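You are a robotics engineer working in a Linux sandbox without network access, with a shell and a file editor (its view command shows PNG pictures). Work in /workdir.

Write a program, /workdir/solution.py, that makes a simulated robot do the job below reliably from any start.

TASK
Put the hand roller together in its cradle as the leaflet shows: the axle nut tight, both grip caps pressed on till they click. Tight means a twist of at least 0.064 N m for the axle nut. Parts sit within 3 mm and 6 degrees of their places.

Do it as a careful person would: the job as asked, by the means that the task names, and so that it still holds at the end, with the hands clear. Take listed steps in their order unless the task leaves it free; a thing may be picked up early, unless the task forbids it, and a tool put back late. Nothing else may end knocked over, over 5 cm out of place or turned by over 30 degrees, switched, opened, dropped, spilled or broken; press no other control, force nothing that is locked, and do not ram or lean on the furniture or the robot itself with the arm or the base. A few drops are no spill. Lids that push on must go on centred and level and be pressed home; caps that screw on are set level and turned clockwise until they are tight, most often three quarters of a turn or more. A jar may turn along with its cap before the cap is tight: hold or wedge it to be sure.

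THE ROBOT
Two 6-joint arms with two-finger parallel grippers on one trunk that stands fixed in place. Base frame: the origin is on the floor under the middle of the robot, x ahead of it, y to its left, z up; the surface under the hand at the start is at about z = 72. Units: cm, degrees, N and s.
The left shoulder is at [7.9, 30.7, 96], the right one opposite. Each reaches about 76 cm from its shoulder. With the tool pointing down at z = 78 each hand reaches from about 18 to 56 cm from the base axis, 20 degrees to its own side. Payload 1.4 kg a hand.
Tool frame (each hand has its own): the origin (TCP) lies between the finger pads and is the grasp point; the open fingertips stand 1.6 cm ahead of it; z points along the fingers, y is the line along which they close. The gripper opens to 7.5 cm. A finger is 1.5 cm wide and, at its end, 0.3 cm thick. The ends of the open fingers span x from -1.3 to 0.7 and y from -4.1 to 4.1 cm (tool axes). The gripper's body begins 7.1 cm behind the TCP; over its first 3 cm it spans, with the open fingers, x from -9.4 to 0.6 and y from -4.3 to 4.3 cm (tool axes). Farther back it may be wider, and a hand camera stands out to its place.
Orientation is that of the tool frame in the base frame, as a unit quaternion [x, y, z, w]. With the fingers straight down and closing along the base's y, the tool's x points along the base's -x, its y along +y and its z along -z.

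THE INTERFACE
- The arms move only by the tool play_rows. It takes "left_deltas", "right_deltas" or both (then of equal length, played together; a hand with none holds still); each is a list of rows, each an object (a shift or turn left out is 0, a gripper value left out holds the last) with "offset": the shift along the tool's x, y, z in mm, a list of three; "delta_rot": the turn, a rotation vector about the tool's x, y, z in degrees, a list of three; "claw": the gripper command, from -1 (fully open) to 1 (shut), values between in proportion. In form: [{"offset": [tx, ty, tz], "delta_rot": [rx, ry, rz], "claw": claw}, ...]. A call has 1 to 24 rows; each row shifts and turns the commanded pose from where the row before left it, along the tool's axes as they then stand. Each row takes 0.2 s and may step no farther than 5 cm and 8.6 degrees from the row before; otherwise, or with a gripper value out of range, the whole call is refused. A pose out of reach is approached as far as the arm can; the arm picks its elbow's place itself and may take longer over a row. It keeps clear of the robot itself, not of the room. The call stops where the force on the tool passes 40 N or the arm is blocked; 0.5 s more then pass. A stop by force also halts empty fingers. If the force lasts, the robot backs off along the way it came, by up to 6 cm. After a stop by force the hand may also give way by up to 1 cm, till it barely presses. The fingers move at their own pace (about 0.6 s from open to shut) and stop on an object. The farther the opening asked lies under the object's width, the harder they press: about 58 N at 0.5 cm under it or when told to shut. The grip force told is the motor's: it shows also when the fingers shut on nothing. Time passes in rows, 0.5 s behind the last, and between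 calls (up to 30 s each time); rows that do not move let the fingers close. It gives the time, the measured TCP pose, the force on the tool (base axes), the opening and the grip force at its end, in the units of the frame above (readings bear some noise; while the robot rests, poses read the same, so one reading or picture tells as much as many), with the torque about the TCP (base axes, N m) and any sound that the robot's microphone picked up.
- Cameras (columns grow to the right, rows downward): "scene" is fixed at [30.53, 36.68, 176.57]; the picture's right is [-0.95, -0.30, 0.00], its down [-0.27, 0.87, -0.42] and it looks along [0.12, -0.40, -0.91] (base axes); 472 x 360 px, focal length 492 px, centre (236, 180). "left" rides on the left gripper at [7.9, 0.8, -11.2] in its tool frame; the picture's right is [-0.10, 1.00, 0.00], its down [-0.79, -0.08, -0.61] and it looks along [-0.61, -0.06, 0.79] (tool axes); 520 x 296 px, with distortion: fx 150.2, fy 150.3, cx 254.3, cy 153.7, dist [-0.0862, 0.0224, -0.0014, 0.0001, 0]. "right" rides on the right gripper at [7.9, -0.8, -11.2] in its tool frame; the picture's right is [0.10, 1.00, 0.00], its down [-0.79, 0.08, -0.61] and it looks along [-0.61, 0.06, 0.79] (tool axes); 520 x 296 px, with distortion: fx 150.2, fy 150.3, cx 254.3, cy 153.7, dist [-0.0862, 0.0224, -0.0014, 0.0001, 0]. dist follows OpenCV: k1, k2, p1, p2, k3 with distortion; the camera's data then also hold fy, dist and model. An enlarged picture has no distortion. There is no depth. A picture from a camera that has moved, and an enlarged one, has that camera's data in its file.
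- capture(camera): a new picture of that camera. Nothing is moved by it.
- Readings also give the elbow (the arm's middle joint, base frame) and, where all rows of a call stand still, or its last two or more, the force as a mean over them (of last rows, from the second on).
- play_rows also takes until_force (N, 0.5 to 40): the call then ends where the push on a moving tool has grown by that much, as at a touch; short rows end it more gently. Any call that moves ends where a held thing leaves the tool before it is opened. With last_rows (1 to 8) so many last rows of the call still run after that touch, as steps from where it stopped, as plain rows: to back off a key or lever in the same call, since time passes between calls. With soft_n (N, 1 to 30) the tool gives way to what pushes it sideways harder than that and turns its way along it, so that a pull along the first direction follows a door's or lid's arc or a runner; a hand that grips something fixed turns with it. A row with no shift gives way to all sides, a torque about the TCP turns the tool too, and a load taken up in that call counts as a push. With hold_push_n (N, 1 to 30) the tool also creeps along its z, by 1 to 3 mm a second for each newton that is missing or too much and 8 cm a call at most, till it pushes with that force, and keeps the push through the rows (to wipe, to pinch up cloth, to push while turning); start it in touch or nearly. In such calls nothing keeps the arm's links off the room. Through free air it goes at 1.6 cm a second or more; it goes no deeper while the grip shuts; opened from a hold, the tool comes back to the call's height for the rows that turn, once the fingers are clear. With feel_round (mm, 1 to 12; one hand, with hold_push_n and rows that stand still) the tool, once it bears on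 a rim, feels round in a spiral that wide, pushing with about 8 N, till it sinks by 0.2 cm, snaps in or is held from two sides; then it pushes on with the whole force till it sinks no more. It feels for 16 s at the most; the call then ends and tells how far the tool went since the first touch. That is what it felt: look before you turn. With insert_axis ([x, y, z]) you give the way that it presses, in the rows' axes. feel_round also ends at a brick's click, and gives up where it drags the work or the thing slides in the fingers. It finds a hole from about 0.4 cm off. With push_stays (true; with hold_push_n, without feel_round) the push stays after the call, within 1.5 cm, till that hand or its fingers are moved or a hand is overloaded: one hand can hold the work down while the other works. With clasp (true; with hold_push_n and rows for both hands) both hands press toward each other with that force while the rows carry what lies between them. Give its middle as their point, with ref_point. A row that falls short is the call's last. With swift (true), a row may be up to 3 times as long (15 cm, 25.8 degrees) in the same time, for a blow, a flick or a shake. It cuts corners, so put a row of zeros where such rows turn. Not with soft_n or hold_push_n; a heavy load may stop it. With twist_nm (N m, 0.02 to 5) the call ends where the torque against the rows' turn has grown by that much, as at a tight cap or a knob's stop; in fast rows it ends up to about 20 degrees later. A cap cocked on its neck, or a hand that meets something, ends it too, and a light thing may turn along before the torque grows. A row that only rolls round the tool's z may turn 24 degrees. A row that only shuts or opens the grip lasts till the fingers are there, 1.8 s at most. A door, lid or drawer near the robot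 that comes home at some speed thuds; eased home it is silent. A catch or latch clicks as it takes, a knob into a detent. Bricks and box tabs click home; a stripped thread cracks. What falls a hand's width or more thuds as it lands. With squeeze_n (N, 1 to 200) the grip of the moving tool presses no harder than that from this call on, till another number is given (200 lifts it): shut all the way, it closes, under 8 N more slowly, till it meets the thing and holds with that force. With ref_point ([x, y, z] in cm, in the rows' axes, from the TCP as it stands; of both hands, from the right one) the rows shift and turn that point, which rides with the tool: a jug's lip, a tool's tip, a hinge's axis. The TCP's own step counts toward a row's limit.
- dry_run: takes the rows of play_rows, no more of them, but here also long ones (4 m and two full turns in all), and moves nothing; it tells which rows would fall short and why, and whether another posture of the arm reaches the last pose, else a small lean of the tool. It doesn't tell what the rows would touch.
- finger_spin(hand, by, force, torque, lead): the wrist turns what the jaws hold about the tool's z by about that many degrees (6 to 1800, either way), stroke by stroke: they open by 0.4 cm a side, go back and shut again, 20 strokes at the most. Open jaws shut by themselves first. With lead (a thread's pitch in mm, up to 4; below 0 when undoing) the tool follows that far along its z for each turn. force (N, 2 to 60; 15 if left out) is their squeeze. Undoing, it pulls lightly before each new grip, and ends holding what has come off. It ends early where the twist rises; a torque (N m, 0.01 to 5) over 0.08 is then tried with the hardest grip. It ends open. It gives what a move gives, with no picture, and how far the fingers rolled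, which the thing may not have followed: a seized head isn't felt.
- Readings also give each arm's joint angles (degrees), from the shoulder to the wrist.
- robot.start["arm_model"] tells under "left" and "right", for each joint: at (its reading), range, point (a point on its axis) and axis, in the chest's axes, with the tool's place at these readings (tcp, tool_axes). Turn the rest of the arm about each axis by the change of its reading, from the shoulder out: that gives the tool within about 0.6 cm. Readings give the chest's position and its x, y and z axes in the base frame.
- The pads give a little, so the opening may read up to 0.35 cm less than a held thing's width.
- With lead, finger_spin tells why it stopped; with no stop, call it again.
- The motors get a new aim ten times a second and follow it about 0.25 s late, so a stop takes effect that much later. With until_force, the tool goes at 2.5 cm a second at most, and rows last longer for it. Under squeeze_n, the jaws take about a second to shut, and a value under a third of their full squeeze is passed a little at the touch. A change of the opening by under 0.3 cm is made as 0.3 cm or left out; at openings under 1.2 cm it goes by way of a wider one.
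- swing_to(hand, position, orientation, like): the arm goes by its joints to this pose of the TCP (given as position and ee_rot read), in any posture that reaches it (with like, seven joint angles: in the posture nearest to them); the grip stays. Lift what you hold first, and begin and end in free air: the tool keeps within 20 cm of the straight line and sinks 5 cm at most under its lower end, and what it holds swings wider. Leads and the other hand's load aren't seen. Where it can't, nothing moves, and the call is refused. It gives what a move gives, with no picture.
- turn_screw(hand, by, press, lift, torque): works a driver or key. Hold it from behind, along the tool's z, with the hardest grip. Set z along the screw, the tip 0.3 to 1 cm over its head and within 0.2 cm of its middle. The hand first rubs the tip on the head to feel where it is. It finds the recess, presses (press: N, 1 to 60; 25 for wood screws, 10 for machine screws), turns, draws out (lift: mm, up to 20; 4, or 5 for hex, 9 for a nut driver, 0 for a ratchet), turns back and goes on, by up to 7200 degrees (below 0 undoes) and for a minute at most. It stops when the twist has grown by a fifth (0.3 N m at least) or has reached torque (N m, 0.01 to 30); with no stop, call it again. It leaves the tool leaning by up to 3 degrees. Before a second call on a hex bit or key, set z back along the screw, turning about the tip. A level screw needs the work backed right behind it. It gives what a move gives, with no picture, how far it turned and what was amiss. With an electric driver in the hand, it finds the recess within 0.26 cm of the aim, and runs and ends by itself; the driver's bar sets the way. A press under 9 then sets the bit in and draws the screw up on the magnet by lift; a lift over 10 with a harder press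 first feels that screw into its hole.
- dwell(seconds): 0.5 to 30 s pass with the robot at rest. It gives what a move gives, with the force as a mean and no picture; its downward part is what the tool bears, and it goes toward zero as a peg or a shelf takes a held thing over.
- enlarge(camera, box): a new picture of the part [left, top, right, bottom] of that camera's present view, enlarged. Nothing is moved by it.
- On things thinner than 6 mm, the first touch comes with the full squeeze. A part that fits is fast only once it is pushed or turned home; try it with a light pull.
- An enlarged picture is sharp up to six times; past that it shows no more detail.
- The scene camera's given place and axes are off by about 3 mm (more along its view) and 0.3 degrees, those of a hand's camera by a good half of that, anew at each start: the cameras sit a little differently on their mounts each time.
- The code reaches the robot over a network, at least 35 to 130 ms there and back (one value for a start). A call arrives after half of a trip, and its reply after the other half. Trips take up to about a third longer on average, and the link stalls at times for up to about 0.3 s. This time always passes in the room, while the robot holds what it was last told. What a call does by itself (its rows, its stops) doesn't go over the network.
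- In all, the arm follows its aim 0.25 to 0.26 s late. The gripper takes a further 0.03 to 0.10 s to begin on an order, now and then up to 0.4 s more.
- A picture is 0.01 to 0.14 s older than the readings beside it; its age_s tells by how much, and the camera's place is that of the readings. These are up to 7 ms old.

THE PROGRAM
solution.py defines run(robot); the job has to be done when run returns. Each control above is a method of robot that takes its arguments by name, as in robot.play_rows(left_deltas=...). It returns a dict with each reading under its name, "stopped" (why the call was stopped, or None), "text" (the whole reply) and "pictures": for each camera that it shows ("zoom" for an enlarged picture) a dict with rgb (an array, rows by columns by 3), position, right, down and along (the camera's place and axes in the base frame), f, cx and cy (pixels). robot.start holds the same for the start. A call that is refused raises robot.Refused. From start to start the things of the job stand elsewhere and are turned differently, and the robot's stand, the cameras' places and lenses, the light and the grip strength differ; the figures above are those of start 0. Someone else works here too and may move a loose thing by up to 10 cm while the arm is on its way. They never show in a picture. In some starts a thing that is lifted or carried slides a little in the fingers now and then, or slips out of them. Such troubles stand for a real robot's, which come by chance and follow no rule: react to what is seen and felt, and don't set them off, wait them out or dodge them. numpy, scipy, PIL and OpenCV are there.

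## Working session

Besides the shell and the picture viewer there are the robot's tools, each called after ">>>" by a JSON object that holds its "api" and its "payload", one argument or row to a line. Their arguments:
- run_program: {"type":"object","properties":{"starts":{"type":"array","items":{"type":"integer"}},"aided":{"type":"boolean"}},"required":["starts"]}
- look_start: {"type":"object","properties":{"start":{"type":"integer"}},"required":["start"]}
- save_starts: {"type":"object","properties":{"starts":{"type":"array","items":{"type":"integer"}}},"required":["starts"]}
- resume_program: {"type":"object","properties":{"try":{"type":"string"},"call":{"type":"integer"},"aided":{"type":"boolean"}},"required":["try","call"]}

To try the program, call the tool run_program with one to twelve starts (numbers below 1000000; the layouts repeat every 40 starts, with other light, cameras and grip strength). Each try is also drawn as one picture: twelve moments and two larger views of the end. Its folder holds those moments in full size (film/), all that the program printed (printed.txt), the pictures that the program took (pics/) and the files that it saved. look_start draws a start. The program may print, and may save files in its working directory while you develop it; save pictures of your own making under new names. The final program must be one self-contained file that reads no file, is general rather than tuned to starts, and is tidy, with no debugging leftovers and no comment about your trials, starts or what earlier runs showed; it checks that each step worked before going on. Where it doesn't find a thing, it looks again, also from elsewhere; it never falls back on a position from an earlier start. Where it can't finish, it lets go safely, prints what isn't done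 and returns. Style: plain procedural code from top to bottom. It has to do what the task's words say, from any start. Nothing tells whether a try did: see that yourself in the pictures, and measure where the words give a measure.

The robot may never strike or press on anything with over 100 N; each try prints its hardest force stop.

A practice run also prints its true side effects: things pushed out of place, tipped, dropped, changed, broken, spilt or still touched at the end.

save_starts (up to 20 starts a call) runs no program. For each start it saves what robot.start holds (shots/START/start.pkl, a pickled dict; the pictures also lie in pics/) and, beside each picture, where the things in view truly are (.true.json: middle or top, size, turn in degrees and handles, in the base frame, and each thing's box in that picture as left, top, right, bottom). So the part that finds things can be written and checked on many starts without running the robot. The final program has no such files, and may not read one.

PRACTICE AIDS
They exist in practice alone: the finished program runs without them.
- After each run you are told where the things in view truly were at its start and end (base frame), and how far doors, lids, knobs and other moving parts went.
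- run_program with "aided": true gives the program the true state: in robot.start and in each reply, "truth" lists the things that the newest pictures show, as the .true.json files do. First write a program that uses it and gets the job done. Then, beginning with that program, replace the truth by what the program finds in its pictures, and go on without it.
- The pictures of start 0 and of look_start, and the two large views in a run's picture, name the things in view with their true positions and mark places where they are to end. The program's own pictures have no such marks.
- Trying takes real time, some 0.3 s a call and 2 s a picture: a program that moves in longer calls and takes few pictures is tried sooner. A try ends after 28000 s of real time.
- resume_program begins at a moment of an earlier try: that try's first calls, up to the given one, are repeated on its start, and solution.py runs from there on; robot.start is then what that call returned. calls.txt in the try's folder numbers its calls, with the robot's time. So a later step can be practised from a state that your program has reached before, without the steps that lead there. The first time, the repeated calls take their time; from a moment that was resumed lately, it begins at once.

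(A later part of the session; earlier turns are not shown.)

View /workdir/pics/a.png

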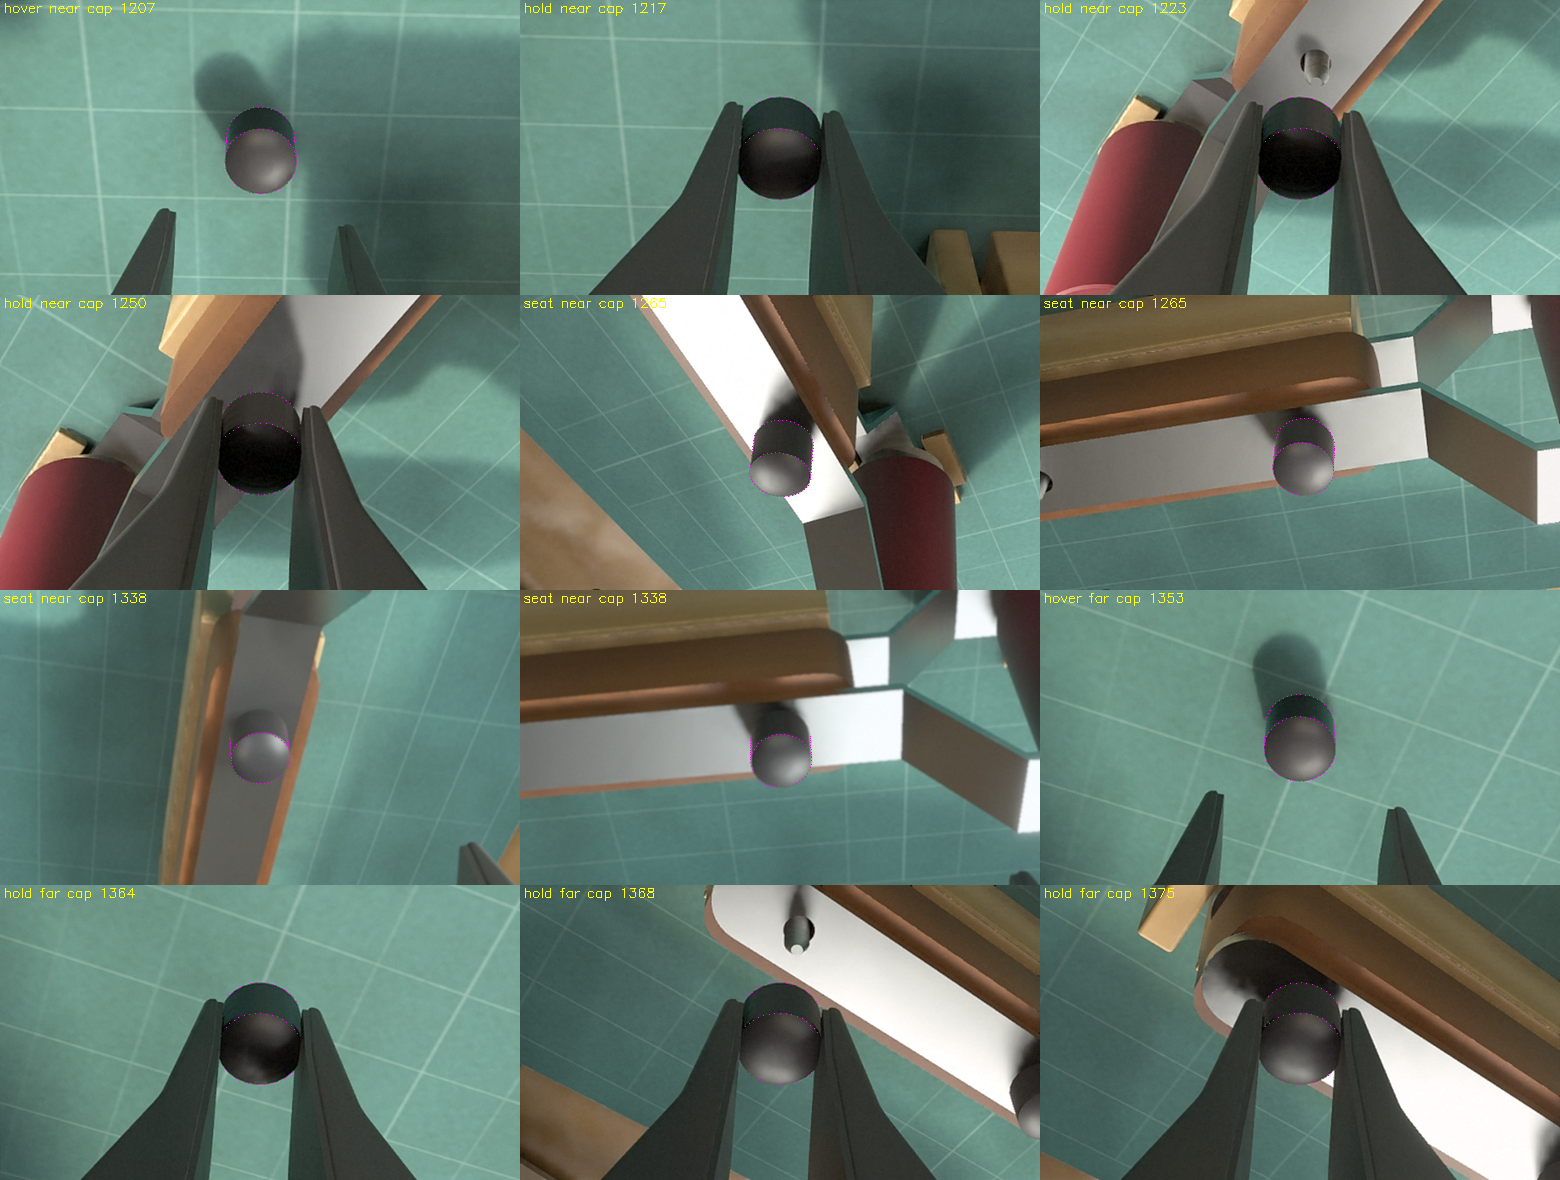

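```bash
cd /workdir; cat src/a_head.py src/b_arm.py
```

```text
"""Puts the hand roller together in its cradle.

All places are in the mat's frame: origin in the middle of the mat's top, axes
along those of the robot's base, lengths in cm.  Poses are 4 x 4 matrices.
The hand cameras find their own pose from the grid printed on the mat, and
each such fix refines a model of how the arms differ from their readings.
"""
import cv2
import numpy as np
from scipy.ndimage import gaussian_filter1d
from scipy.spatial import ConvexHull

HANDS = ("left", "right")
UP = np.array([0.0, 0.0, 1.0])
MAT_HALF = np.array([16.5, 39.0])
MAT_HEIGHT = 72.6
TABLE = -0.6

world = {}
arms = {}
things = {}


class Trouble(Exception):
    """A step that did not work."""


# ---------------------------------------------------------------- poses

def unit(v):
    v = np.asarray(v, float)
    return v / np.maximum(np.linalg.norm(v, axis=-1, keepdims=True), 1e-12)


def rot(vector):
    return cv2.Rodrigues(np.asarray(vector, float))[0]


def rotvec(R):
    return cv2.Rodrigues(np.array(R[:3, :3], float))[0].ravel()


def pose(p=(0, 0, 0), R=np.eye(3)):
    T = np.eye(4)
    T[:3, :3], T[:3, 3] = R, p
    return T


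def inverse(T):
    return np.linalg.inv(T)


def carry(T, points):
    return np.asarray(points, float) @ T[:3, :3].T + T[:3, 3]


def shifted(T, offset):
    return pose(T[:3, 3] + offset, T[:3, :3])


def twisted(T, twist, pivot=None):
    """T turned about the pivot (its origin if none) by twist[3:], then shifted by twist[:3]."""
    pivot = T[:3, 3] if pivot is None else pivot
    R = rot(twist[3:])
    return pose(pivot + R @ (T[:3, 3] - pivot) + twist[:3], R @ T[:3, :3])


def twist_between(A, B, pivot=None):
    pivot = A[:3, 3] if pivot is None else pivot
    D = B @ inverse(A)
    return np.r_[carry(D, pivot) - pivot, rotvec(D)]


def turn(axis, degrees):
    return rot(np.eye(3)["xyz".index(axis)] * np.radians(degrees))


def facing(azimuth, pitch=0.0, lean=0.0):
    """Tool axes: fingers down, swung towards the azimuth by pitch and sideways by lean."""
    return turn("z", azimuth) @ turn("x", lean) @ turn("y", 180 - pitch)


def angle_between(a, b):
    return np.degrees(np.arccos(np.clip(unit(a) @ unit(b), -1, 1)))


def heading(v):
    return np.degrees(np.arctan2(v[1], v[0]))


# ---------------------------------------------------------------- arm kinematics

UPPER_ARM, FOREARM, WRIST_LINK, SHOULDER_OUT = 26.4, 25.225, 7.4, 2.0
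WRIST_IN_TOOL = np.array([-4.4, 0.0, -16.633])
ELBOW_STRAIGHT = np.radians(13.77)
JOINT_LOW = np.radians([-140, -86, 14, -87, -86, -117])
JOINT_HIGH = np.radians([140, 116, 173, 87, 86, 117])
STIFFNESS = np.array([8000, 8000, 9000, 1500, 1000, 1000])


def arm_base(hand):
    return np.array([6.0, 30.0 if hand == "left" else -30.0, 96.0]) - world["origin"]


def joints_for(hand, T):
    """Joint angles for tool poses of any leading shape, and the reach left to spare."""
    R, z = T[..., :3, :3], T[..., :3, 2]
    wrist = T[..., :3, 3] + R @ WRIST_IN_TOOL - arm_base(hand)
    yaw = np.arctan2(wrist[..., 1], wrist[..., 0])
    out = np.stack([np.cos(yaw), np.sin(yaw), 0 * yaw], -1)
    side = np.arcsin(np.clip(np.sum(z * np.cross(UP, out), -1), -1, 1))
    dip = np.arctan2(np.sum(z * out, -1), z[..., 2]) % (2 * np.pi)
    u = np.sum(wrist * out, -1) - SHOULDER_OUT - WRIST_LINK * np.sin(dip)
    v = wrist[..., 2] - WRIST_LINK * np.cos(dip)
    span = np.hypot(u, v)
    bend = np.arccos(np.clip((span ** 2 - UPPER_ARM ** 2 - FOREARM ** 2) / (2 * UPPER_ARM * FOREARM), -1, 1))
    shoulder = np.arctan2(u, v) - np.arctan2(FOREARM * np.sin(bend), UPPER_ARM + FOREARM * np.cos(bend))
    elbow = bend + ELBOW_STRAIGHT
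    x0 = out * np.cos(dip)[..., None] - UP * np.sin(dip)[..., None]
    roll = np.arctan2(np.sum(R[..., 0] * np.cross(z, x0), -1), np.sum(R[..., 0] * x0, -1))
    return np.stack([yaw, shoulder, elbow, dip - shoulder - elbow, side, roll], -1), UPPER_ARM + FOREARM - span


def chain(hand, q):
    """Tool pose for joint angles, with a point on each joint's axis and that axis."""
    out = np.array([np.cos(q[0]), np.sin(q[0]), 0.0])
    across = np.cross(UP, out)
    dip = q[1] + q[2] + q[3]
    points = [arm_base(hand), arm_base(hand) + SHOULDER_OUT * out]
    for length, angle in ((UPPER_ARM, q[1]), (FOREARM, q[1] + q[2] - ELBOW_STRAIGHT), (WRIST_LINK, dip)):
        points.append(points[-1] + length * (np.sin(angle) * out + np.cos(angle) * UP))
    x0 = out * np.cos(dip) - UP * np.sin(dip)
    z = np.cos(q[4]) * (np.sin(dip) * out + np.cos(dip) * UP) + np.sin(q[4]) * across
    x = np.cos(q[5]) * x0 + np.sin(q[5]) * np.cross(z, x0)
    R = np.c_[x, np.cross(z, x), z]
    axes = np.array([UP, across, across, across, -x0, z])
    return pose(points[-1] - R @ WRIST_IN_TOOL, R), np.array(points + points[-1:]), axes


def room_left(hand, T, offsets=0.0):
    """How far inside the arm's limits readings lie, roughly in cm; below zero is out of reach."""
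    q, spare = joints_for(hand, T)
    return np.minimum(spare, 15 * np.minimum(q - offsets - JOINT_LOW, JOINT_HIGH - q + offsets).min(-1))


# ---------------------------------------------------------------- how the arm differs from its readings
# The model's terms: joint offsets, sag of four joints, play of the first joint,
# a shift of the base, and a rest that fades as the arm moves on.

MODEL_MEAN = np.r_[np.zeros(6), np.radians([0.35, 0.1, 0.8, 2.8]), np.radians(-0.12), np.zeros(9)]
MODEL_SPREAD = np.r_[np.radians([1, 1.5, 1.5, 1.5, 1.5, 4]), np.radians([0.4, 0.5, 0.7, 0.7]), np.radians(0.04),
                     0.5, 0.5, 0.15, 0.06, 0.08, 0.06, np.radians([0.2, 0.15, 0.12])]
JOINTS, BASE, REST = slice(0, 6), slice(11, 14), slice(14, 20)


def model_terms(hand, read):
    T, points, axes = chain(hand, joints_for(hand, read)[0])
    J = np.r_[np.cross(axes, T[:3, 3] - points).T, axes.T]
    weight_at = points[4] + 8 * T[:3, 2]
    load = np.sum(axes * np.cross(weight_at - points, -UP), 1) / 30
    return np.c_[J, J[:, 1:5] * load[1:5], J[:, 0] * arms[hand]["play"], np.eye(6, 3), np.eye(6)]


def true_of(hand, read):
    return twisted(read, model_terms(hand, read) @ arms[hand]["model"])


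def read_of(hand, true):
    read = true
    for _ in range(4):
        read = twisted(read, twist_between(true_of(hand, read), true, read[:3, 3]))
    return read


def room_at(hand, true):
    """The room that the arm has at true poses."""
    model, true = arms[hand]["model"], np.array(true)
    true[..., :3, 3] -= model[BASE]
    return room_left(hand, true, model[JOINTS])


def tool(hand):
    """Where the tool truly is."""
    return true_of(hand, arms[hand]["read"])


def update_model(hand, A, residual, noise):
    arm = arms[hand]
    gain = arm["cov"] @ A.T @ np.linalg.inv(A @ arm["cov"] @ A.T + noise)
    arm["model"] = arm["model"] + gain @ residual
    cov = arm["cov"] - gain @ A @ arm["cov"]
    arm["cov"] = (cov + cov.T) / 2


def fade_rest(hand, moved):
    arm = arms[hand]
    keep = np.ones(len(MODEL_MEAN))
    keep[REST] = np.exp(-moved / 12)
    arm["model"] = arm["model"] * keep
    arm["cov"] = arm["cov"] * np.outer(keep, keep) + np.diag((1 - keep ** 2) * MODEL_SPREAD ** 2)


# ---------------------------------------------------------------- moving

def read_pose(reply, hand):
    x, y, z, w = unit(reply[hand + "_ee_rot"])
    R = rot(unit([x, y, z]) * 2 * np.arctan2(np.linalg.norm([x, y, z]), w))
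    return pose(np.array(reply[hand + "_position"]) - world["origin"], R)


def take_in(reply):
    dbg_reply(reply)
    for hand in HANDS:
        if hand + "_position" in reply:
            arm, read = arms[hand], read_pose(reply, hand)
            step = twist_between(arm["read"], read)
            swing = joints_for(hand, read)[0][0] - joints_for(hand, arm["read"])[0][0]
            arm["play"] = np.clip(arm["play"] + swing / np.radians(0.12), -1, 1)
            fade_rest(hand, np.linalg.norm(step[:3]) + 15 * np.linalg.norm(step[3:]))
            arm.update(read=read, width=reply[hand + "_grip_width"], force=np.array(reply[hand + "_contact_force"]))
    return reply


def camera_pose(picture):
    u, _, vt = np.linalg.svd(np.c_[picture["right"], picture["down"], picture["along"]])
    return pose(np.array(picture["position"]) - world["origin"], u @ vt)


def wake(robot):
    world.update(robot=robot, origin=np.array([0.0, 0.0, MAT_HEIGHT]), dice=np.random.default_rng(0))
    for hand in HANDS:
        read, picture = read_pose(robot.start, hand), robot.start["pictures"][hand]
        arms[hand] = dict(read=read, play=0.0, model=MODEL_MEAN.copy(), cov=np.diag(MODEL_SPREAD ** 2),
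                          mount=inverse(read) @ camera_pose(picture), size=np.array(picture["rgb"].shape[1::-1]),
                          lens=(picture["f"], np.array([picture["cx"], picture["cy"]])), held=None, parked=True,
                          calibrated=False)
    take_in(robot.start)


def play(hand, path, claw=None, start=None, **options):
    """Runs through poses as the arm reads them, one row each, from a start or from its present reading."""
    last = arms[hand]["read"] if start is None else start
    for first in range(0, len(path), 24):
        rows = []
        for T in path[first:first + 24]:
            step, last = inverse(last) @ T, T
            rows.append({"offset": (10 * step[:3, 3]).tolist(), "delta_rot": np.degrees(rotvec(step)).tolist()})
        if claw is not None:
            rows[0]["claw"] = float(claw)
        reply = take_in(world["robot"].play_rows(**{hand + "_deltas": rows}, **options))
        if reply["stopped"]:
            break
    return reply


def line(A, B, step=2.0, degrees=6.0):
    twist = twist_between(A, B)
    n = int(np.ceil(max(np.linalg.norm(twist[:3]) / step, np.degrees(np.linalg.norm(twist[3:])) / degrees, 1)))
    return [twisted(A, twist * k / n) for k in range(1, n + 1)]


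def sweep(hand, A, B):
    """The way from A to B by the joints, in steps that one row may take."""
    qa, qb = joints_for(hand, A)[0], joints_for(hand, B)[0]
    fine = [chain(hand, qa + (qb - qa) * s)[0] for s in np.linspace(0, 1, 9)]
    pace = max(max(np.linalg.norm(t[:3]) / 2.5, np.degrees(np.linalg.norm(t[3:])) / 7)
               for t in map(twist_between, fine, fine[1:]))
    n = int(np.ceil(max(8 * pace, 1)))
    return [chain(hand, qa + (qb - qa) * k / n)[0] for k in range(1, n + 1)]


def straining(hand, read, point, force):
    """The aim at which the soft joints, held at a reading, push with a force at a point of the tool."""
    q = joints_for(hand, read)[0]
    _, points, axes = chain(hand, q)
    return chain(hand, q + np.cross(axes, carry(read, point) - points) @ force / STIFFNESS)[0]


def within_limits(hand, q):
    return chain(hand, np.clip(q, JOINT_LOW + 0.05, JOINT_HIGH - 0.03))[0]
```

```bash
cd /workdir; cat src/c_grid.py src/d_shapes.py
```

```text
# ---------------------------------------------------------------- pictures

def project(view, points):
    d = (np.asarray(points, float) - view["T"][:3, 3]) @ view["T"][:3, :3]
    return view["centre"] + view["f"] * d[..., :2] / np.maximum(d[..., 2:], 0.5)


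def depth_of(view, points):
    return (np.asarray(points, float) - view["T"][:3, 3]) @ view["T"][:3, 2]


def rays(view, pixels):
    flat = (np.asarray(pixels, float) - view["centre"]) / view["f"]
    return np.concatenate([flat, np.ones(flat.shape[:-1] + (1,))], -1) @ view["T"][:3, :3].T


def on_plane(view, pixels, z):
    d, eye = rays(view, pixels), view["T"][:3, 3]
    return eye + d * (z - eye[2]) / np.minimum(d[..., 2:], -1e-3)


def in_picture(view, points, margin=4):
    uv = project(view, points)
    size = np.array(view["rgb"].shape[1::-1])
    return (depth_of(view, points) > 2) & np.all((uv > margin) & (uv < size - 1 - margin), -1)


def pixel_motion(view, points):
    """How the pixels of points move as the points do: n x 2 x 3."""
    d = (points - view["T"][:3, 3]) @ view["T"][:3, :3]
    J = np.zeros((len(points), 2, 3))
    J[:, 0, 0] = J[:, 1, 1] = 1
    J[:, :, 2] = -d[:, :2] / d[:, 2:]
    return (J * (view["f"] / d[:, 2])[:, None, None]) @ view["T"][:3, :3].T


def sample(image, pixels):
    shape = pixels.shape[:-1]
    where = np.clip(pixels, -9999, 9999).reshape(-1, shape[-1], 2).astype(np.float32)
    return cv2.remap(image, where, None, cv2.INTER_LINEAR).reshape(shape + image.shape[2:])


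def make_view(picture, T):
    image = picture["rgb"].astype(np.float32)
    red, green, blue = cv2.split(cv2.GaussianBlur(image, (0, 0), 1.2) + 4)
    teal = ((green - red) / (green + red) > 0.07) & (blue > red)
    inner = cv2.erode(teal.astype(np.uint8), np.ones((7, 7), np.uint8), borderValue=0).astype(np.float32)
    light = np.log(image @ np.float32([0.45, 0.3, 0.25]) + 10)
    blur = max(1.0, picture["f"] / 400)
    ridge = cv2.GaussianBlur(light, (0, 0), 0.9 * blur) - cv2.GaussianBlur(light, (0, 0), 2.4 * blur)
    return dict(rgb=picture["rgb"], T=T, f=picture["f"], centre=np.array([picture["cx"], picture["cy"]]) - 0.5,
                teal=teal, inner=inner, ridge=np.clip(ridge, -0.05, 0.05) * inner)


def snap(hand, zoom, aim=None):
    """An enlarged picture round a point (else round the fingertips), posed by the arm's model."""
    arm = arms[hand]
    T = tool(hand) @ arm["mount"]
    aim = carry(tool(hand), [0.5, 0, 3.0]) if aim is None else aim
    half = arm["size"] / (2 * zoom)
    middle = np.clip(project(dict(T=T, f=arm["lens"][0], centre=arm["lens"][1]), aim), half, arm["size"] - half)
    box = [int(round(b)) for b in (*(middle - half), *(middle + half))]
    picture = take_in(world["robot"].enlarge(camera=hand, box=box))["pictures"]["zoom"]
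    return dict(make_view(picture, tool(hand) @ arm["mount"]), hand=hand, tool=tool(hand), width=arm["width"])


# ---------------------------------------------------------------- the camera's pose from the mat's grid

GRID_X = 15.5 - 2 * np.arange(16) + np.array([-4, 1, 1, 0, 0, 0, 0, -4, 0, 0, 0, -4, 0, 0, 0, 0]) / 100
GRID_Y = 38.0 - 2 * np.arange(39) + np.array([-4, 0, 1, 4, 5, -3, -1, 1, 4, -1, 1, 2, 4, -3, -1, 1, -1, -1, 0, 2, 4, -2,
                                              -3, 1, -2, -1, 1, 3, -4, -2, 0, 2, -3, -1, 1, 3, -4, -1, 1]) / 100
GRID_MIDDLES = np.array([(x, y - 1, 0) for x in GRID_X for y in GRID_Y[:-1]]
                        + [(x - 1, y, 0) for x in GRID_X[:-1] for y in GRID_Y])
GRID_WAYS = np.array([(0, 1.0, 0)] * (16 * 38) + [(1.0, 0, 0)] * (15 * 39))


def grid_search(view, span):
    """Rough camera pose, but for whole grid cells: the turn that lines the grid up, then height and phase."""
    rows, columns = np.nonzero(view["inner"])
    if len(rows) < 1500:
        return None
    weight, d = view["ridge"][rows, columns], rays(view, np.c_[columns, rows])
    keep = np.nonzero((weight > np.percentile(weight, 80)) & (unit(d)[:, 2] < -0.3))[0]
    if len(keep) < 300:
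        return None
    keep = keep[::max(1, len(keep) // 6000)]
    weight, d = weight[keep], d[keep]
    steps, yaws = (np.radians(np.arange(-limit, limit + 0.01, 0.4)) for limit in (span, 2 * span))
    sharpness = np.zeros((2, len(yaws), len(steps)))
    for i, yaw in enumerate(yaws):
        turned = d @ rot(UP * yaw).T
        for axis in (0, 1):
            for j, tilt in enumerate(steps):
                bins = np.arctan2(turned[:, axis], -turned @ rot(np.eye(3)[axis] * tilt)[2]) * view["f"] / 1.5
                counts = np.bincount((bins - bins.min()).astype(int), weight)
                sharpness[axis, i, j] = np.sum((counts - gaussian_filter1d(counts, 3)) ** 2)
    i = np.argmax(sharpness.max(2).sum(0))
    R = rot([*steps[sharpness[:, i].argmax(1)], 0]) @ rot(UP * yaws[i])
    T, d = twisted(view["T"], np.r_[0, 0, 0, rotvec(R)], view["tool"][:3, 3]), d @ R.T
    options = []
    for rise in np.arange(-2, 2.01, 0.08):
        hits = T[:2, 3] - d[:, :2] * (T[2, 3] + rise) / d[:, 2:] - [1.5, 0]
        folds = [gaussian_filter1d(np.bincount((h % 2 * 20).astype(int) % 40, weight, 40), 1, mode="wrap") for h in hits.T]
        options.append((sum(f.max() for f in folds), [1 - ((f.argmax() + 0.5) / 20 + 1) % 2 for f in folds] + [rise]))
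    return shifted(T, max(options)[1])


def grid_marks(view, reach):
    """Where the grid's lines lie near where they are expected."""
    shown = in_picture(view, GRID_MIDDLES)
    points, ways = GRID_MIDDLES[shown], GRID_WAYS[shown]
    if len(points) < 8:
        return None
    J = pixel_motion(view, points)
    along = np.einsum("nij,nj->ni", J, ways)
    normals = unit(along[:, ::-1] * [-1, 1])
    spacing = 2 * np.abs(np.einsum("ni,nij,nj->n", normals, J, np.cross(ways, UP)))
    offsets = np.arange(-np.ceil(reach) - 1, np.ceil(reach) + 1.01, 0.5)
    track = project(view, points[:, None] + np.linspace(-0.85, 0.85, 25)[:, None] * ways[:, None])
    band = (track[:, None] + offsets[:, None, None] * normals[:, None, None]).reshape(len(points), -1, 2)
    profile, cover = (sample(view[k], band).reshape(len(points), len(offsets), -1).mean(2) for k in ("ridge", "inner"))
    profile[np.abs(offsets) > np.maximum(0.4 * spacing, 1.6)[:, None]] = -1
    n, k = np.arange(len(points)), np.clip(profile.argmax(1), 1, len(offsets) - 2)
    a, b, c = profile[n, k - 1], profile[n, k], profile[n, k + 1]
    good = (b >= np.maximum(a, c)) & (np.minimum(a, c) > -1) & (b > 0.002) & (cover[n, k] > 0.6) & (spacing > 6)
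    found = project(view, points) + normals * (offsets[k] + 0.25 * (a - c) / np.minimum(a - 2 * b + c, -1e-9))[:, None]
    weight = np.clip(b / 0.012, 0, 1) ** 2 * np.clip(np.linalg.norm(along, axis=1) / 15, 0, 1)
    expected = np.sum((cover[:, len(offsets) // 2] > 0.6) & (spacing > 6))
    return points[good], normals[good], found[good], weight[good], expected


def grid_fit(view, T, spread):
    """Camera pose that lays the grid on its picture and the covariance of that, or None."""
    pivot, start, scale = view["tool"][:3, 3], T, max(1.0, view["f"] / 300)
    prior = np.linalg.inv(spread)
    for reach in (7, 4, 2, 1.5):
        marks = grid_marks(dict(view, T=T), reach * scale)
        if marks is None or len(marks[0]) < 12:
            return None
        points, normals, found, weight, expected = marks
        for k in range(4):
            posed = dict(view, T=T)
            miss = np.sum((found - project(posed, points)) * normals, 1) / scale
            g = np.einsum("ni,nij->nj", normals, pixel_motion(posed, points)) / scale
            A = -np.c_[g, np.cross(points - pivot, g)]
            w = weight / 0.35 ** 2 / (1 + (miss / max(reach / (2 + k), 0.4)) ** 2) ** 2
            H = A.T @ (A * w[:, None])
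            T = twisted(T, np.linalg.solve(H + prior, A.T @ (w * miss) - prior @ twist_between(start, T, pivot)), pivot)
    hits = np.sum(np.abs(miss) < 0.6)
    if hits < max(12, 0.5 * expected):
        return None
    return T, np.linalg.inv(H + prior / 100)


def learn_from(view, fit):
    hand, pivot = view["hand"], view["tool"][:3, 3]
    noise = fit[1] + np.diag([0.005] * 3 + [0.0002] * 3) ** 2
    update_model(hand, model_terms(hand, arms[hand]["read"]), twist_between(view["T"], fit[0], pivot), noise)
    view.update(tool=tool(hand), T=tool(hand) @ arms[hand]["mount"], fixed=True)


def grid_fix(view):
    """The camera's pose by the grid, in the cell that the arm's model makes likeliest, or None."""
    A, pivot = model_terms(view["hand"], arms[view["hand"]]["read"]), view["tool"][:3, 3]
    spread = 4 * A @ arms[view["hand"]]["cov"] @ A.T + np.diag([0.1] * 3 + [0.004] * 3) ** 2
    fit = grid_fit(view, view["T"], spread)
    if fit is None:
        rough = grid_search(view, 3)
        fit = None if rough is None else grid_fit(view, rough, spread)
    if fit is None:
        return None
    cells = np.array([(x, y, 0, 0, 0, 0) for x in (0, -2, 2) for y in (0, -2, 2)])
    errors = twist_between(view["T"], fit[0], pivot) + cells
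    k = np.argmin(np.sum(errors @ np.linalg.inv(spread) * errors, 1))
    if np.abs(errors[k, :3]).max() > 1.1:
        return None
    return grid_fit(view, shifted(fit[0], cells[k, :3]), spread) if k else fit


def look(hand, zoom=1.8, aim=None):
    """A picture whose camera pose is fixed by the grid where that can be seen."""
    for zoom in (zoom, 1.25):
        view = dict(snap(hand, zoom, aim), fixed=False)
        fit = grid_fix(view)
        if fit is not None:
            dbg_look(view, fit)
            learn_from(view, fit)
            break
        dbg_unfixed(view)
        take_in(world["robot"].dwell(seconds=0.5))
    return view


def mat_middle(view, T):
    """Where the mat's middle lies, to whole grid cells, going by its outline."""
    height, width = view["teal"].shape
    pixels = np.mgrid[2:width:4, 2:height:4].reshape(2, -1).T
    pixels = pixels[unit(rays(dict(view, T=T), pixels))[:, 2] < -0.25]
    beyond = view["T"][:3, 3] + 30 * unit(rays(view, pixels))
    pixels = pixels[~hidden_by(hand_solids(view["width"])[:5], view["tool"], beyond, view["T"][:3, 3], 0.4)]
    points = on_plane(dict(view, T=T), pixels, 0)[:, :2]
    vote = np.where(view["teal"][pixels[:, 1], pixels[:, 0]], 1.0, -0.4)
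    seen = points[vote > 0]
    guess = 2 * np.round(np.median(seen, 0) / 2)
    inside = [np.abs(points[:, k] - guess[k] - np.arange(-40, 41, 2)[:, None]) < MAT_HALF[k] for k in (0, 1)]
    score = (inside[0] * vote) @ inside[1].T
    return guess + 2 * np.array(np.unravel_index(score.argmax(), score.shape)) - 40


# ---------------------------------------------------------------- shapes
# A shape has convex solids (their planes), edges (points and tangents), round
# posts (x, y, radius, bottom, top) and a skin of points for keeping clear of it.

def planes_of(points):
    return np.unique(np.round(ConvexHull(np.array(points, float)).equations, 5), axis=0)


def ring(radius, z, x=0.0, y=0.0, first=0, last=360, n=24):
    angles = np.radians(np.linspace(first, last, n + 1))
    return np.c_[x + radius * np.cos(angles), y + radius * np.sin(angles), np.full(n + 1, z)]


def brick(x, y, z):
    return np.array([(a, b, c) for a in x for b in y for c in z], float)


def drum(radius, bottom, top, x=0.0, y=0.0):
    return np.r_[ring(radius, bottom, x, y), ring(radius, top, x, y)]


def along_lines(lines, spacing):
    points, tangents = [], []
    for corners in lines:
        corners = np.array(corners, float)
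        run = np.r_[0, np.cumsum(np.linalg.norm(np.diff(corners, axis=0), axis=1))]
        n = int(np.ceil(run[-1] / spacing)) + 4
        at = [np.stack([np.interp((np.arange(n) + 0.5) * run[-1] / n + d, run, c) for c in corners.T], 1) for d in (-0.03, 0, 0.03)]
        points.append(at[1])
        tangents.append(unit(at[2] - at[0]))
    return np.concatenate(points), np.concatenate(tangents)


def skin_of(corners, spacing=0.45):
    hull, points = ConvexHull(corners), []
    for a, b, c in corners[hull.simplices]:
        n = int(np.ceil(2 * max(np.linalg.norm(b - a), np.linalg.norm(c - a), np.linalg.norm(c - b)) / spacing))
        i, j = np.triu_indices(n + 1)
        points.append(a + np.outer(i / n, b - a) + np.outer(1 - j / n, c - a))
    points = np.concatenate(points)
    return points[np.unique(np.round(points / spacing), axis=0, return_index=True)[1]]


def make_shape(solids, lines, posts=(), spacing=0.16):
    solids = [np.array(s, float) for s in solids] + [drum(r, z0, z1, x, y) for x, y, r, z0, z1 in posts]
    corners = np.concatenate(solids)
    return dict(solids=[planes_of(s) for s in solids], edges=along_lines(lines, spacing), posts=posts, corners=corners,
                skin=np.concatenate([skin_of(s) for s in solids]), middle=(corners.min(0) + corners.max(0)) / 2, round=False)


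def turned_shape(sections, rims, solids=(), spacing=0.16):
    return dict(make_shape(solids, [ring(r, z, n=72) for r, z in rims], [(0, 0, *s) for s in sections], spacing), round=True)


def grip_shape():
    def outline(z):
        arcs = [ring(0.7, z, x, y, a, a + 90, 6) for x, y, a in ((4.5, 0.6, 0), (-4.5, 0.6, 90), (-4.5, -0.6, 180), (4.5, -0.6, 270))]
        return np.concatenate(arcs + [arcs[0][:1]])
    holes = [ring(0.3, z, x) for x in (-3.4, 3.4) for z in (0, 2.2)]
    return make_shape([np.r_[outline(0), outline(2.2)]], [outline(0), outline(2.2)] + holes, spacing=0.25)


def strip_shape(head, handle, holes=(), posts=(), tips=()):
    """A cranked steel strip along x with its head at x = 0; head and handle are the heights of its underside."""
    lines, solids = [ring(r, z, x) for x, r, z in tips], []
    for dz in (0, PLATE):
        side = np.array([(0.63, 0.9, head + dz), (2.9, 0.9, head + dz), (5.0, 0.9, handle + dz), (15.6, 0.9, handle + dz)])
        lines += [side, side * [1, -1, 1], ring(1.1, head + dz, 0, 0, 55, 305), ring(0.9, handle + dz, 15.6, 0, -90, 90)]
        lines += [[p, p * [1, -1, 1]] for p in side[1:3]]
        lines += [ring(r, (handle if x else head) + dz, x) for x, r in holes]
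    solids += [drum(1.1, head, head + PLATE), brick((0, 2.9), (-0.9, 0.9), (head, head + PLATE)),
               np.r_[brick([2.9], (-0.9, 0.9), (head, head + PLATE)), brick([5.0], (-0.9, 0.9), (handle, handle + PLATE))],
               np.r_[brick([5.0], (-0.9, 0.9), (handle, handle + PLATE)), drum(0.9, handle, handle + PLATE, 15.6)]]
    return make_shape(solids, lines, posts, spacing=0.25)


def fixtures_shape():
    """The cradle and the three rests that stand on the mat."""
    blocks = [((3.85, 7.15), (-10.25, -0.4), (0, 3.45)), ((4.0, 7.0), (-11.3, -10.55), (0, 3.7)),
              ((3.55, 7.45), (4.7, 7.95), (0, 0.27)), ((-10.3, -7.7), (5.3, 6.1), (0, 4.0)),
              ((-10.3, -7.7), (0.0, 0.8), (0, 0.8)), ((-10.3, -7.7), (-8.4, -7.6), (0, 0.8))]
    return make_shape([brick(*b) for b in blocks], [brick(x, y, z[1:])[[0, 1, 3, 2, 0]] for x, y, z in blocks])


PLATE, CRANK, PIN_AT = 0.3, 3.1, (7.8, 14.6)
AXLE_TOP, PIN_TOP = 10.2, 6.8
SHAPES = dict(
    bush=turned_shape([(1.5, 0, 0.7), (0.8, 0.7, 1.35)], [(1.5, 0), (1.5, 0.7), (0.8, 0.7), (0.7, 1.5), (0.345, 0), (0.345, 1.5)],
                      [drum(0.7, 1.35, 1.5)]),
    core=turned_shape([(1.25, 0, 7)], [(r, z) for r in (1.25, 0.85) for z in (0, 7)]),
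    sleeve=turned_shape([(1.88, 0, 7)], [(r, z) for r in (1.87, 1.38) for z in (0, 7)], spacing=0.2),
    nut=turned_shape([(1.1, 0, 1)], [(r, z) for r in (1.08, 0.31) for z in (0, 1)], spacing=0.12),
    cap=turned_shape([(0.7, 0, 1.0)], [(0.7, 0), (0.7, 1.0), (0.25, 0)], [drum(0.4, 1.0, 1.2)], spacing=0.1),
    grip=grip_shape(),
    arm=strip_shape(CRANK, 0, holes=[(0, 0.35)] + [(x, 0.3) for x in PIN_AT]),
    frame=strip_shape(0, CRANK, tips=[(0, 0.2, AXLE_TOP)] + [(x, 0.13, PIN_TOP) for x in PIN_AT],
                      posts=[(0, 0, 0.3, *z) for z in ((PLATE, 8.8), (8.8, AXLE_TOP - 0.15))]
                      + [(x, 0, 0.25, *z) for x in PIN_AT for z in ((3.4, 5.9), (5.9, PIN_TOP - 0.3))]),
    fixtures=fixtures_shape())

FINGER = [np.r_[brick((-0.65, 0.55), (0, 0.17), [1.6]), brick([0.55], (0, 0.72), [-1.2]), brick([-3.85], (0, 0.5), [-1.2])],
          np.r_[brick([0.55], (0, 0.72), [-1.2]), brick([-3.85], (0, 0.5), [-1.2]), brick([-9.4], (0, 1.2), [-4.4]),
                brick((-9.4, 0.55), (0, 2.35), (-5.3, -7.1))]]
PALM = [brick((-9.4, 0.6), (-5, 5), (-10, -6.3)), brick((-7.6, -1.2), (-3.2, 3.2), (-21, -10)),
        brick((-1.2, 7), (-1.4, 1.4), (-13.5, -11.3)), brick((6, 10.5), (-2.8, 2.8), (-14.5, -9.6))]
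FINGER_PLANES, PALM_PLANES = [planes_of(s) for s in FINGER], [planes_of(s) for s in PALM]
PALM_POINTS = np.concatenate(PALM + [skin_of(s, 3.5) for s in PALM])


def hand_points(width):
    finger = np.concatenate(FINGER) + [0, width / 2, 0]
    return np.concatenate([finger, finger * [1, -1, 1], PALM_POINTS])


def hand_solids(width):
    finger = [p - np.outer(p[:, 1], [0, 0, 0, width / 2]) for p in FINGER_PLANES]
    return finger + [p * [1, -1, 1, 1] for p in finger] + PALM_PLANES


def distance_to(solids, points):
    """Roughly how far points lie outside the solids."""
    return np.min([(points @ p[:, :3].T + p[:, 3]).max(-1) for p in solids], 0)


def hidden_by(solids, T, points, eye, grow):
    """Which points the solids, standing at T and grown a little, hide from the eye."""
    points, eye = carry(inverse(T), points), carry(inverse(T), eye)
    hidden = np.zeros(len(points), bool)
    for planes in solids:
        a = points @ planes[:, :3].T + planes[:, 3] - grow
        slope = planes[:, :3] @ eye + planes[:, 3] - grow - a
        t = -a / np.where(np.abs(slope) < 1e-9, 1e-9, slope)
        hidden |= np.maximum(np.where(slope < 0, t, -9).max(1), 0) < np.minimum(np.where(slope >= 0, t, 9).min(1), 1)
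    return hidden


def unhidden(view, points, others):
    eye = view["T"][:3, 3]
    seen = in_picture(view, points) & ~hidden_by(hand_solids(view["width"])[:5], view["tool"], points, eye, 0.07)
    for kind, T in others:
        if seen.any():
            seen[seen] = ~hidden_by(SHAPES[kind]["solids"], T, points[seen], eye, 0.03)
    return seen


def own_edges(shape, eye):
    """The edges and outlines of a shape that face an eye given in its own frame."""
    points, tangents = [shape["edges"][0]], [shape["edges"][1]]
    for x, y, radius, bottom, top in shape["posts"]:
        towards = eye[:2] - [x, y]
        half = np.arccos(min(radius / max(np.linalg.norm(towards), 1e-6), 1))
        z = np.linspace(bottom + 0.08, top - 0.08, int(min((top - bottom) / 0.12, 24)) + 2)
        for angle in np.arctan2(towards[1], towards[0]) + np.array([-half, half]):
            points.append(np.c_[0 * z + x + radius * np.cos(angle), 0 * z + y + radius * np.sin(angle), z])
            tangents.append(np.tile(UP, (len(z), 1)))
    points, tangents = np.concatenate(points), np.concatenate(tangents)
    facing_eye = ~hidden_by(shape["solids"], np.eye(4), points, eye, -0.02)
    return points[facing_eye], tangents[facing_eye]


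# ---------------------------------------------------------------- fitting shapes to pictures

def light_of(view):
    """The picture in units of light, in which a blurred edge stays in its place."""
    if "light" not in view:
        view["light"] = cv2.GaussianBlur((view["rgb"].astype(np.float32) / 255) ** 2.2, (0, 0), 0.7)
    return view["light"]


def shown_edges(view, shape, T, others):
    """Edge points in the shape's frame that the view shows, with their normals in the picture."""
    points, tangents = own_edges(shape, carry(inverse(T), view["T"][:3, 3]))
    seen = unhidden(view, carry(T, points), others) if "width" in view else in_picture(view, carry(T, points))
    points, tangents = points[seen], tangents[seen]
    along = np.einsum("nij,nj->ni", pixel_motion(view, carry(T, points)), tangents @ T[:3, :3].T)
    return points, unit(along[:, ::-1] * [-1, 1])


def edge_profiles(view, pixels, normals, reach):
    """The step in light and the contrast across each point, every half pixel."""
    offsets = np.arange(-np.ceil(reach) - 1.5, np.ceil(reach) + 1.6, 0.5)
    across = pixels[:, None] + offsets[:, None] * normals[:, None]
    sideways = normals[:, None, ::-1] * [-1, 1]
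    light = sum(sample(light_of(view), across + s * sideways) for s in (-1.5, 0, 1.5)) / 3
    return offsets[2:-2], *[np.linalg.norm(c[:, 4:] - c[:, :-4], axis=2) for c in (light, np.log(light ** 0.45 + 0.1))]


def edge_marks(view, shape, T, others, reach):
    points, normals = shown_edges(view, shape, T, others)
    if len(points) < 5:
        return None
    pixels = project(view, carry(T, points))
    offsets, step, contrast = edge_profiles(view, pixels, normals, reach)
    a, b, c, contrast = step[:, :-2], step[:, 1:-1], step[:, 2:], contrast[:, 1:-1]
    liking = np.where((b >= a) & (b > c), np.sqrt(np.minimum(contrast, 0.6)) * np.exp(-(offsets[1:-1] / reach) ** 2), 0)
    n, k = np.arange(len(points)), liking.argmax(1)
    a, b, c = a[n, k], b[n, k], c[n, k]
    shift = offsets[1:-1][k] + 0.25 * (a - c) / np.minimum(a - 2 * b + c, -1e-9)
    weight = np.clip((contrast[n, k] - 0.06) / 0.2, 0, 1) * (liking[n, k] > 0)
    return points, normals, pixels + normals * np.clip(shift, -50, 50)[:, None], weight


def fit_shape(views, shape, T, spread, others=(), reach=0.2, expected=None):
    """Pose that lays a shape's edges on the pictures, the share of edges found, and the covariance.

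    spread is the covariance of a twist about the shape's middle, round the expected pose."""
    expected = T if expected is None else expected
    prior, share, H = np.linalg.inv(spread), 0.0, np.zeros((6, 6))
    for stage in (1.0, 0.55, 0.3, 0.0):
        sets = []
        for view in views:
            pixels_per_cm = view["f"] / max(depth_of(view, carry(T, shape["middle"])), 5)
            window = max(stage * reach * pixels_per_cm, 1.8)
            marks = edge_marks(view, shape, T, others, window)
            sets += [] if marks is None else [(view, window, *marks)]
        if not sets:
            break
        for k in range(3):
            pivot, H, b, hits = carry(T, shape["middle"]), np.zeros((6, 6)), np.zeros(6), []
            for view, window, points, normals, found, weight in sets:
                placed = carry(T, points)
                miss = np.sum((found - project(view, placed)) * normals, 1)
                g = np.einsum("ni,nij->nj", normals, pixel_motion(view, placed))
                A = np.c_[g, np.cross(placed - pivot, g)]
                w = weight / (1 + (miss / max(window / (1.5 + k), 1.0)) ** 2) ** 2 / 0.5 ** 2 * min(1, 30 / len(points))
                H, b = H + A.T @ (A * w[:, None]), b + A.T @ (w * miss)
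                hits.append((weight > 0.15) & (np.abs(miss) < 1.2))
            T = twisted(T, np.linalg.solve(H + prior, b - prior @ twist_between(expected, T, pivot)), pivot)
            share = np.concatenate(hits).mean()
    return T, share, np.linalg.inv(H + prior)


def spread_of(shift, degrees, axes=np.eye(3)):
    """Covariance of a twist with these deviations along and about the given axes."""
    R = np.kron(np.eye(2), axes)
    return R @ np.diag(np.r_[np.ones(3) * shift, np.ones(3) * np.radians(degrees)] ** 2) @ R.T


def calibrate_mount(hand):
    """Finds where the camera truly sits on the hand from the outline of the half-open fingers."""
    view = snap(hand, 3.2, carry(tool(hand), [0, 0, 0.5]))
    y = view.pop("width") / 2 + 0.04
    lines = [[(-2.55, y, -0.24), (-0.6, y, 1.46), (0.45, y, 1.46)], [(0.6, y, 1.46), (0.6, y + 0.17, 1.46)],
             [(0.6, y + 0.17, 1.41), (0.6, y + 0.66, -1.04)]]
    tips = dict(solids=[], posts=(), middle=np.zeros(3),
                edges=along_lines([np.array(line) * [1, side, 1] for line in lines for side in (1, -1)], 0.12))
    T, share, _ = fit_shape([view], tips, view["tool"], spread_of(0.15, 0.001), reach=0.3)
    if share > 0.6:
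        arms[hand]["mount"] = inverse(T) @ view["T"]
    return share > 0.6
```

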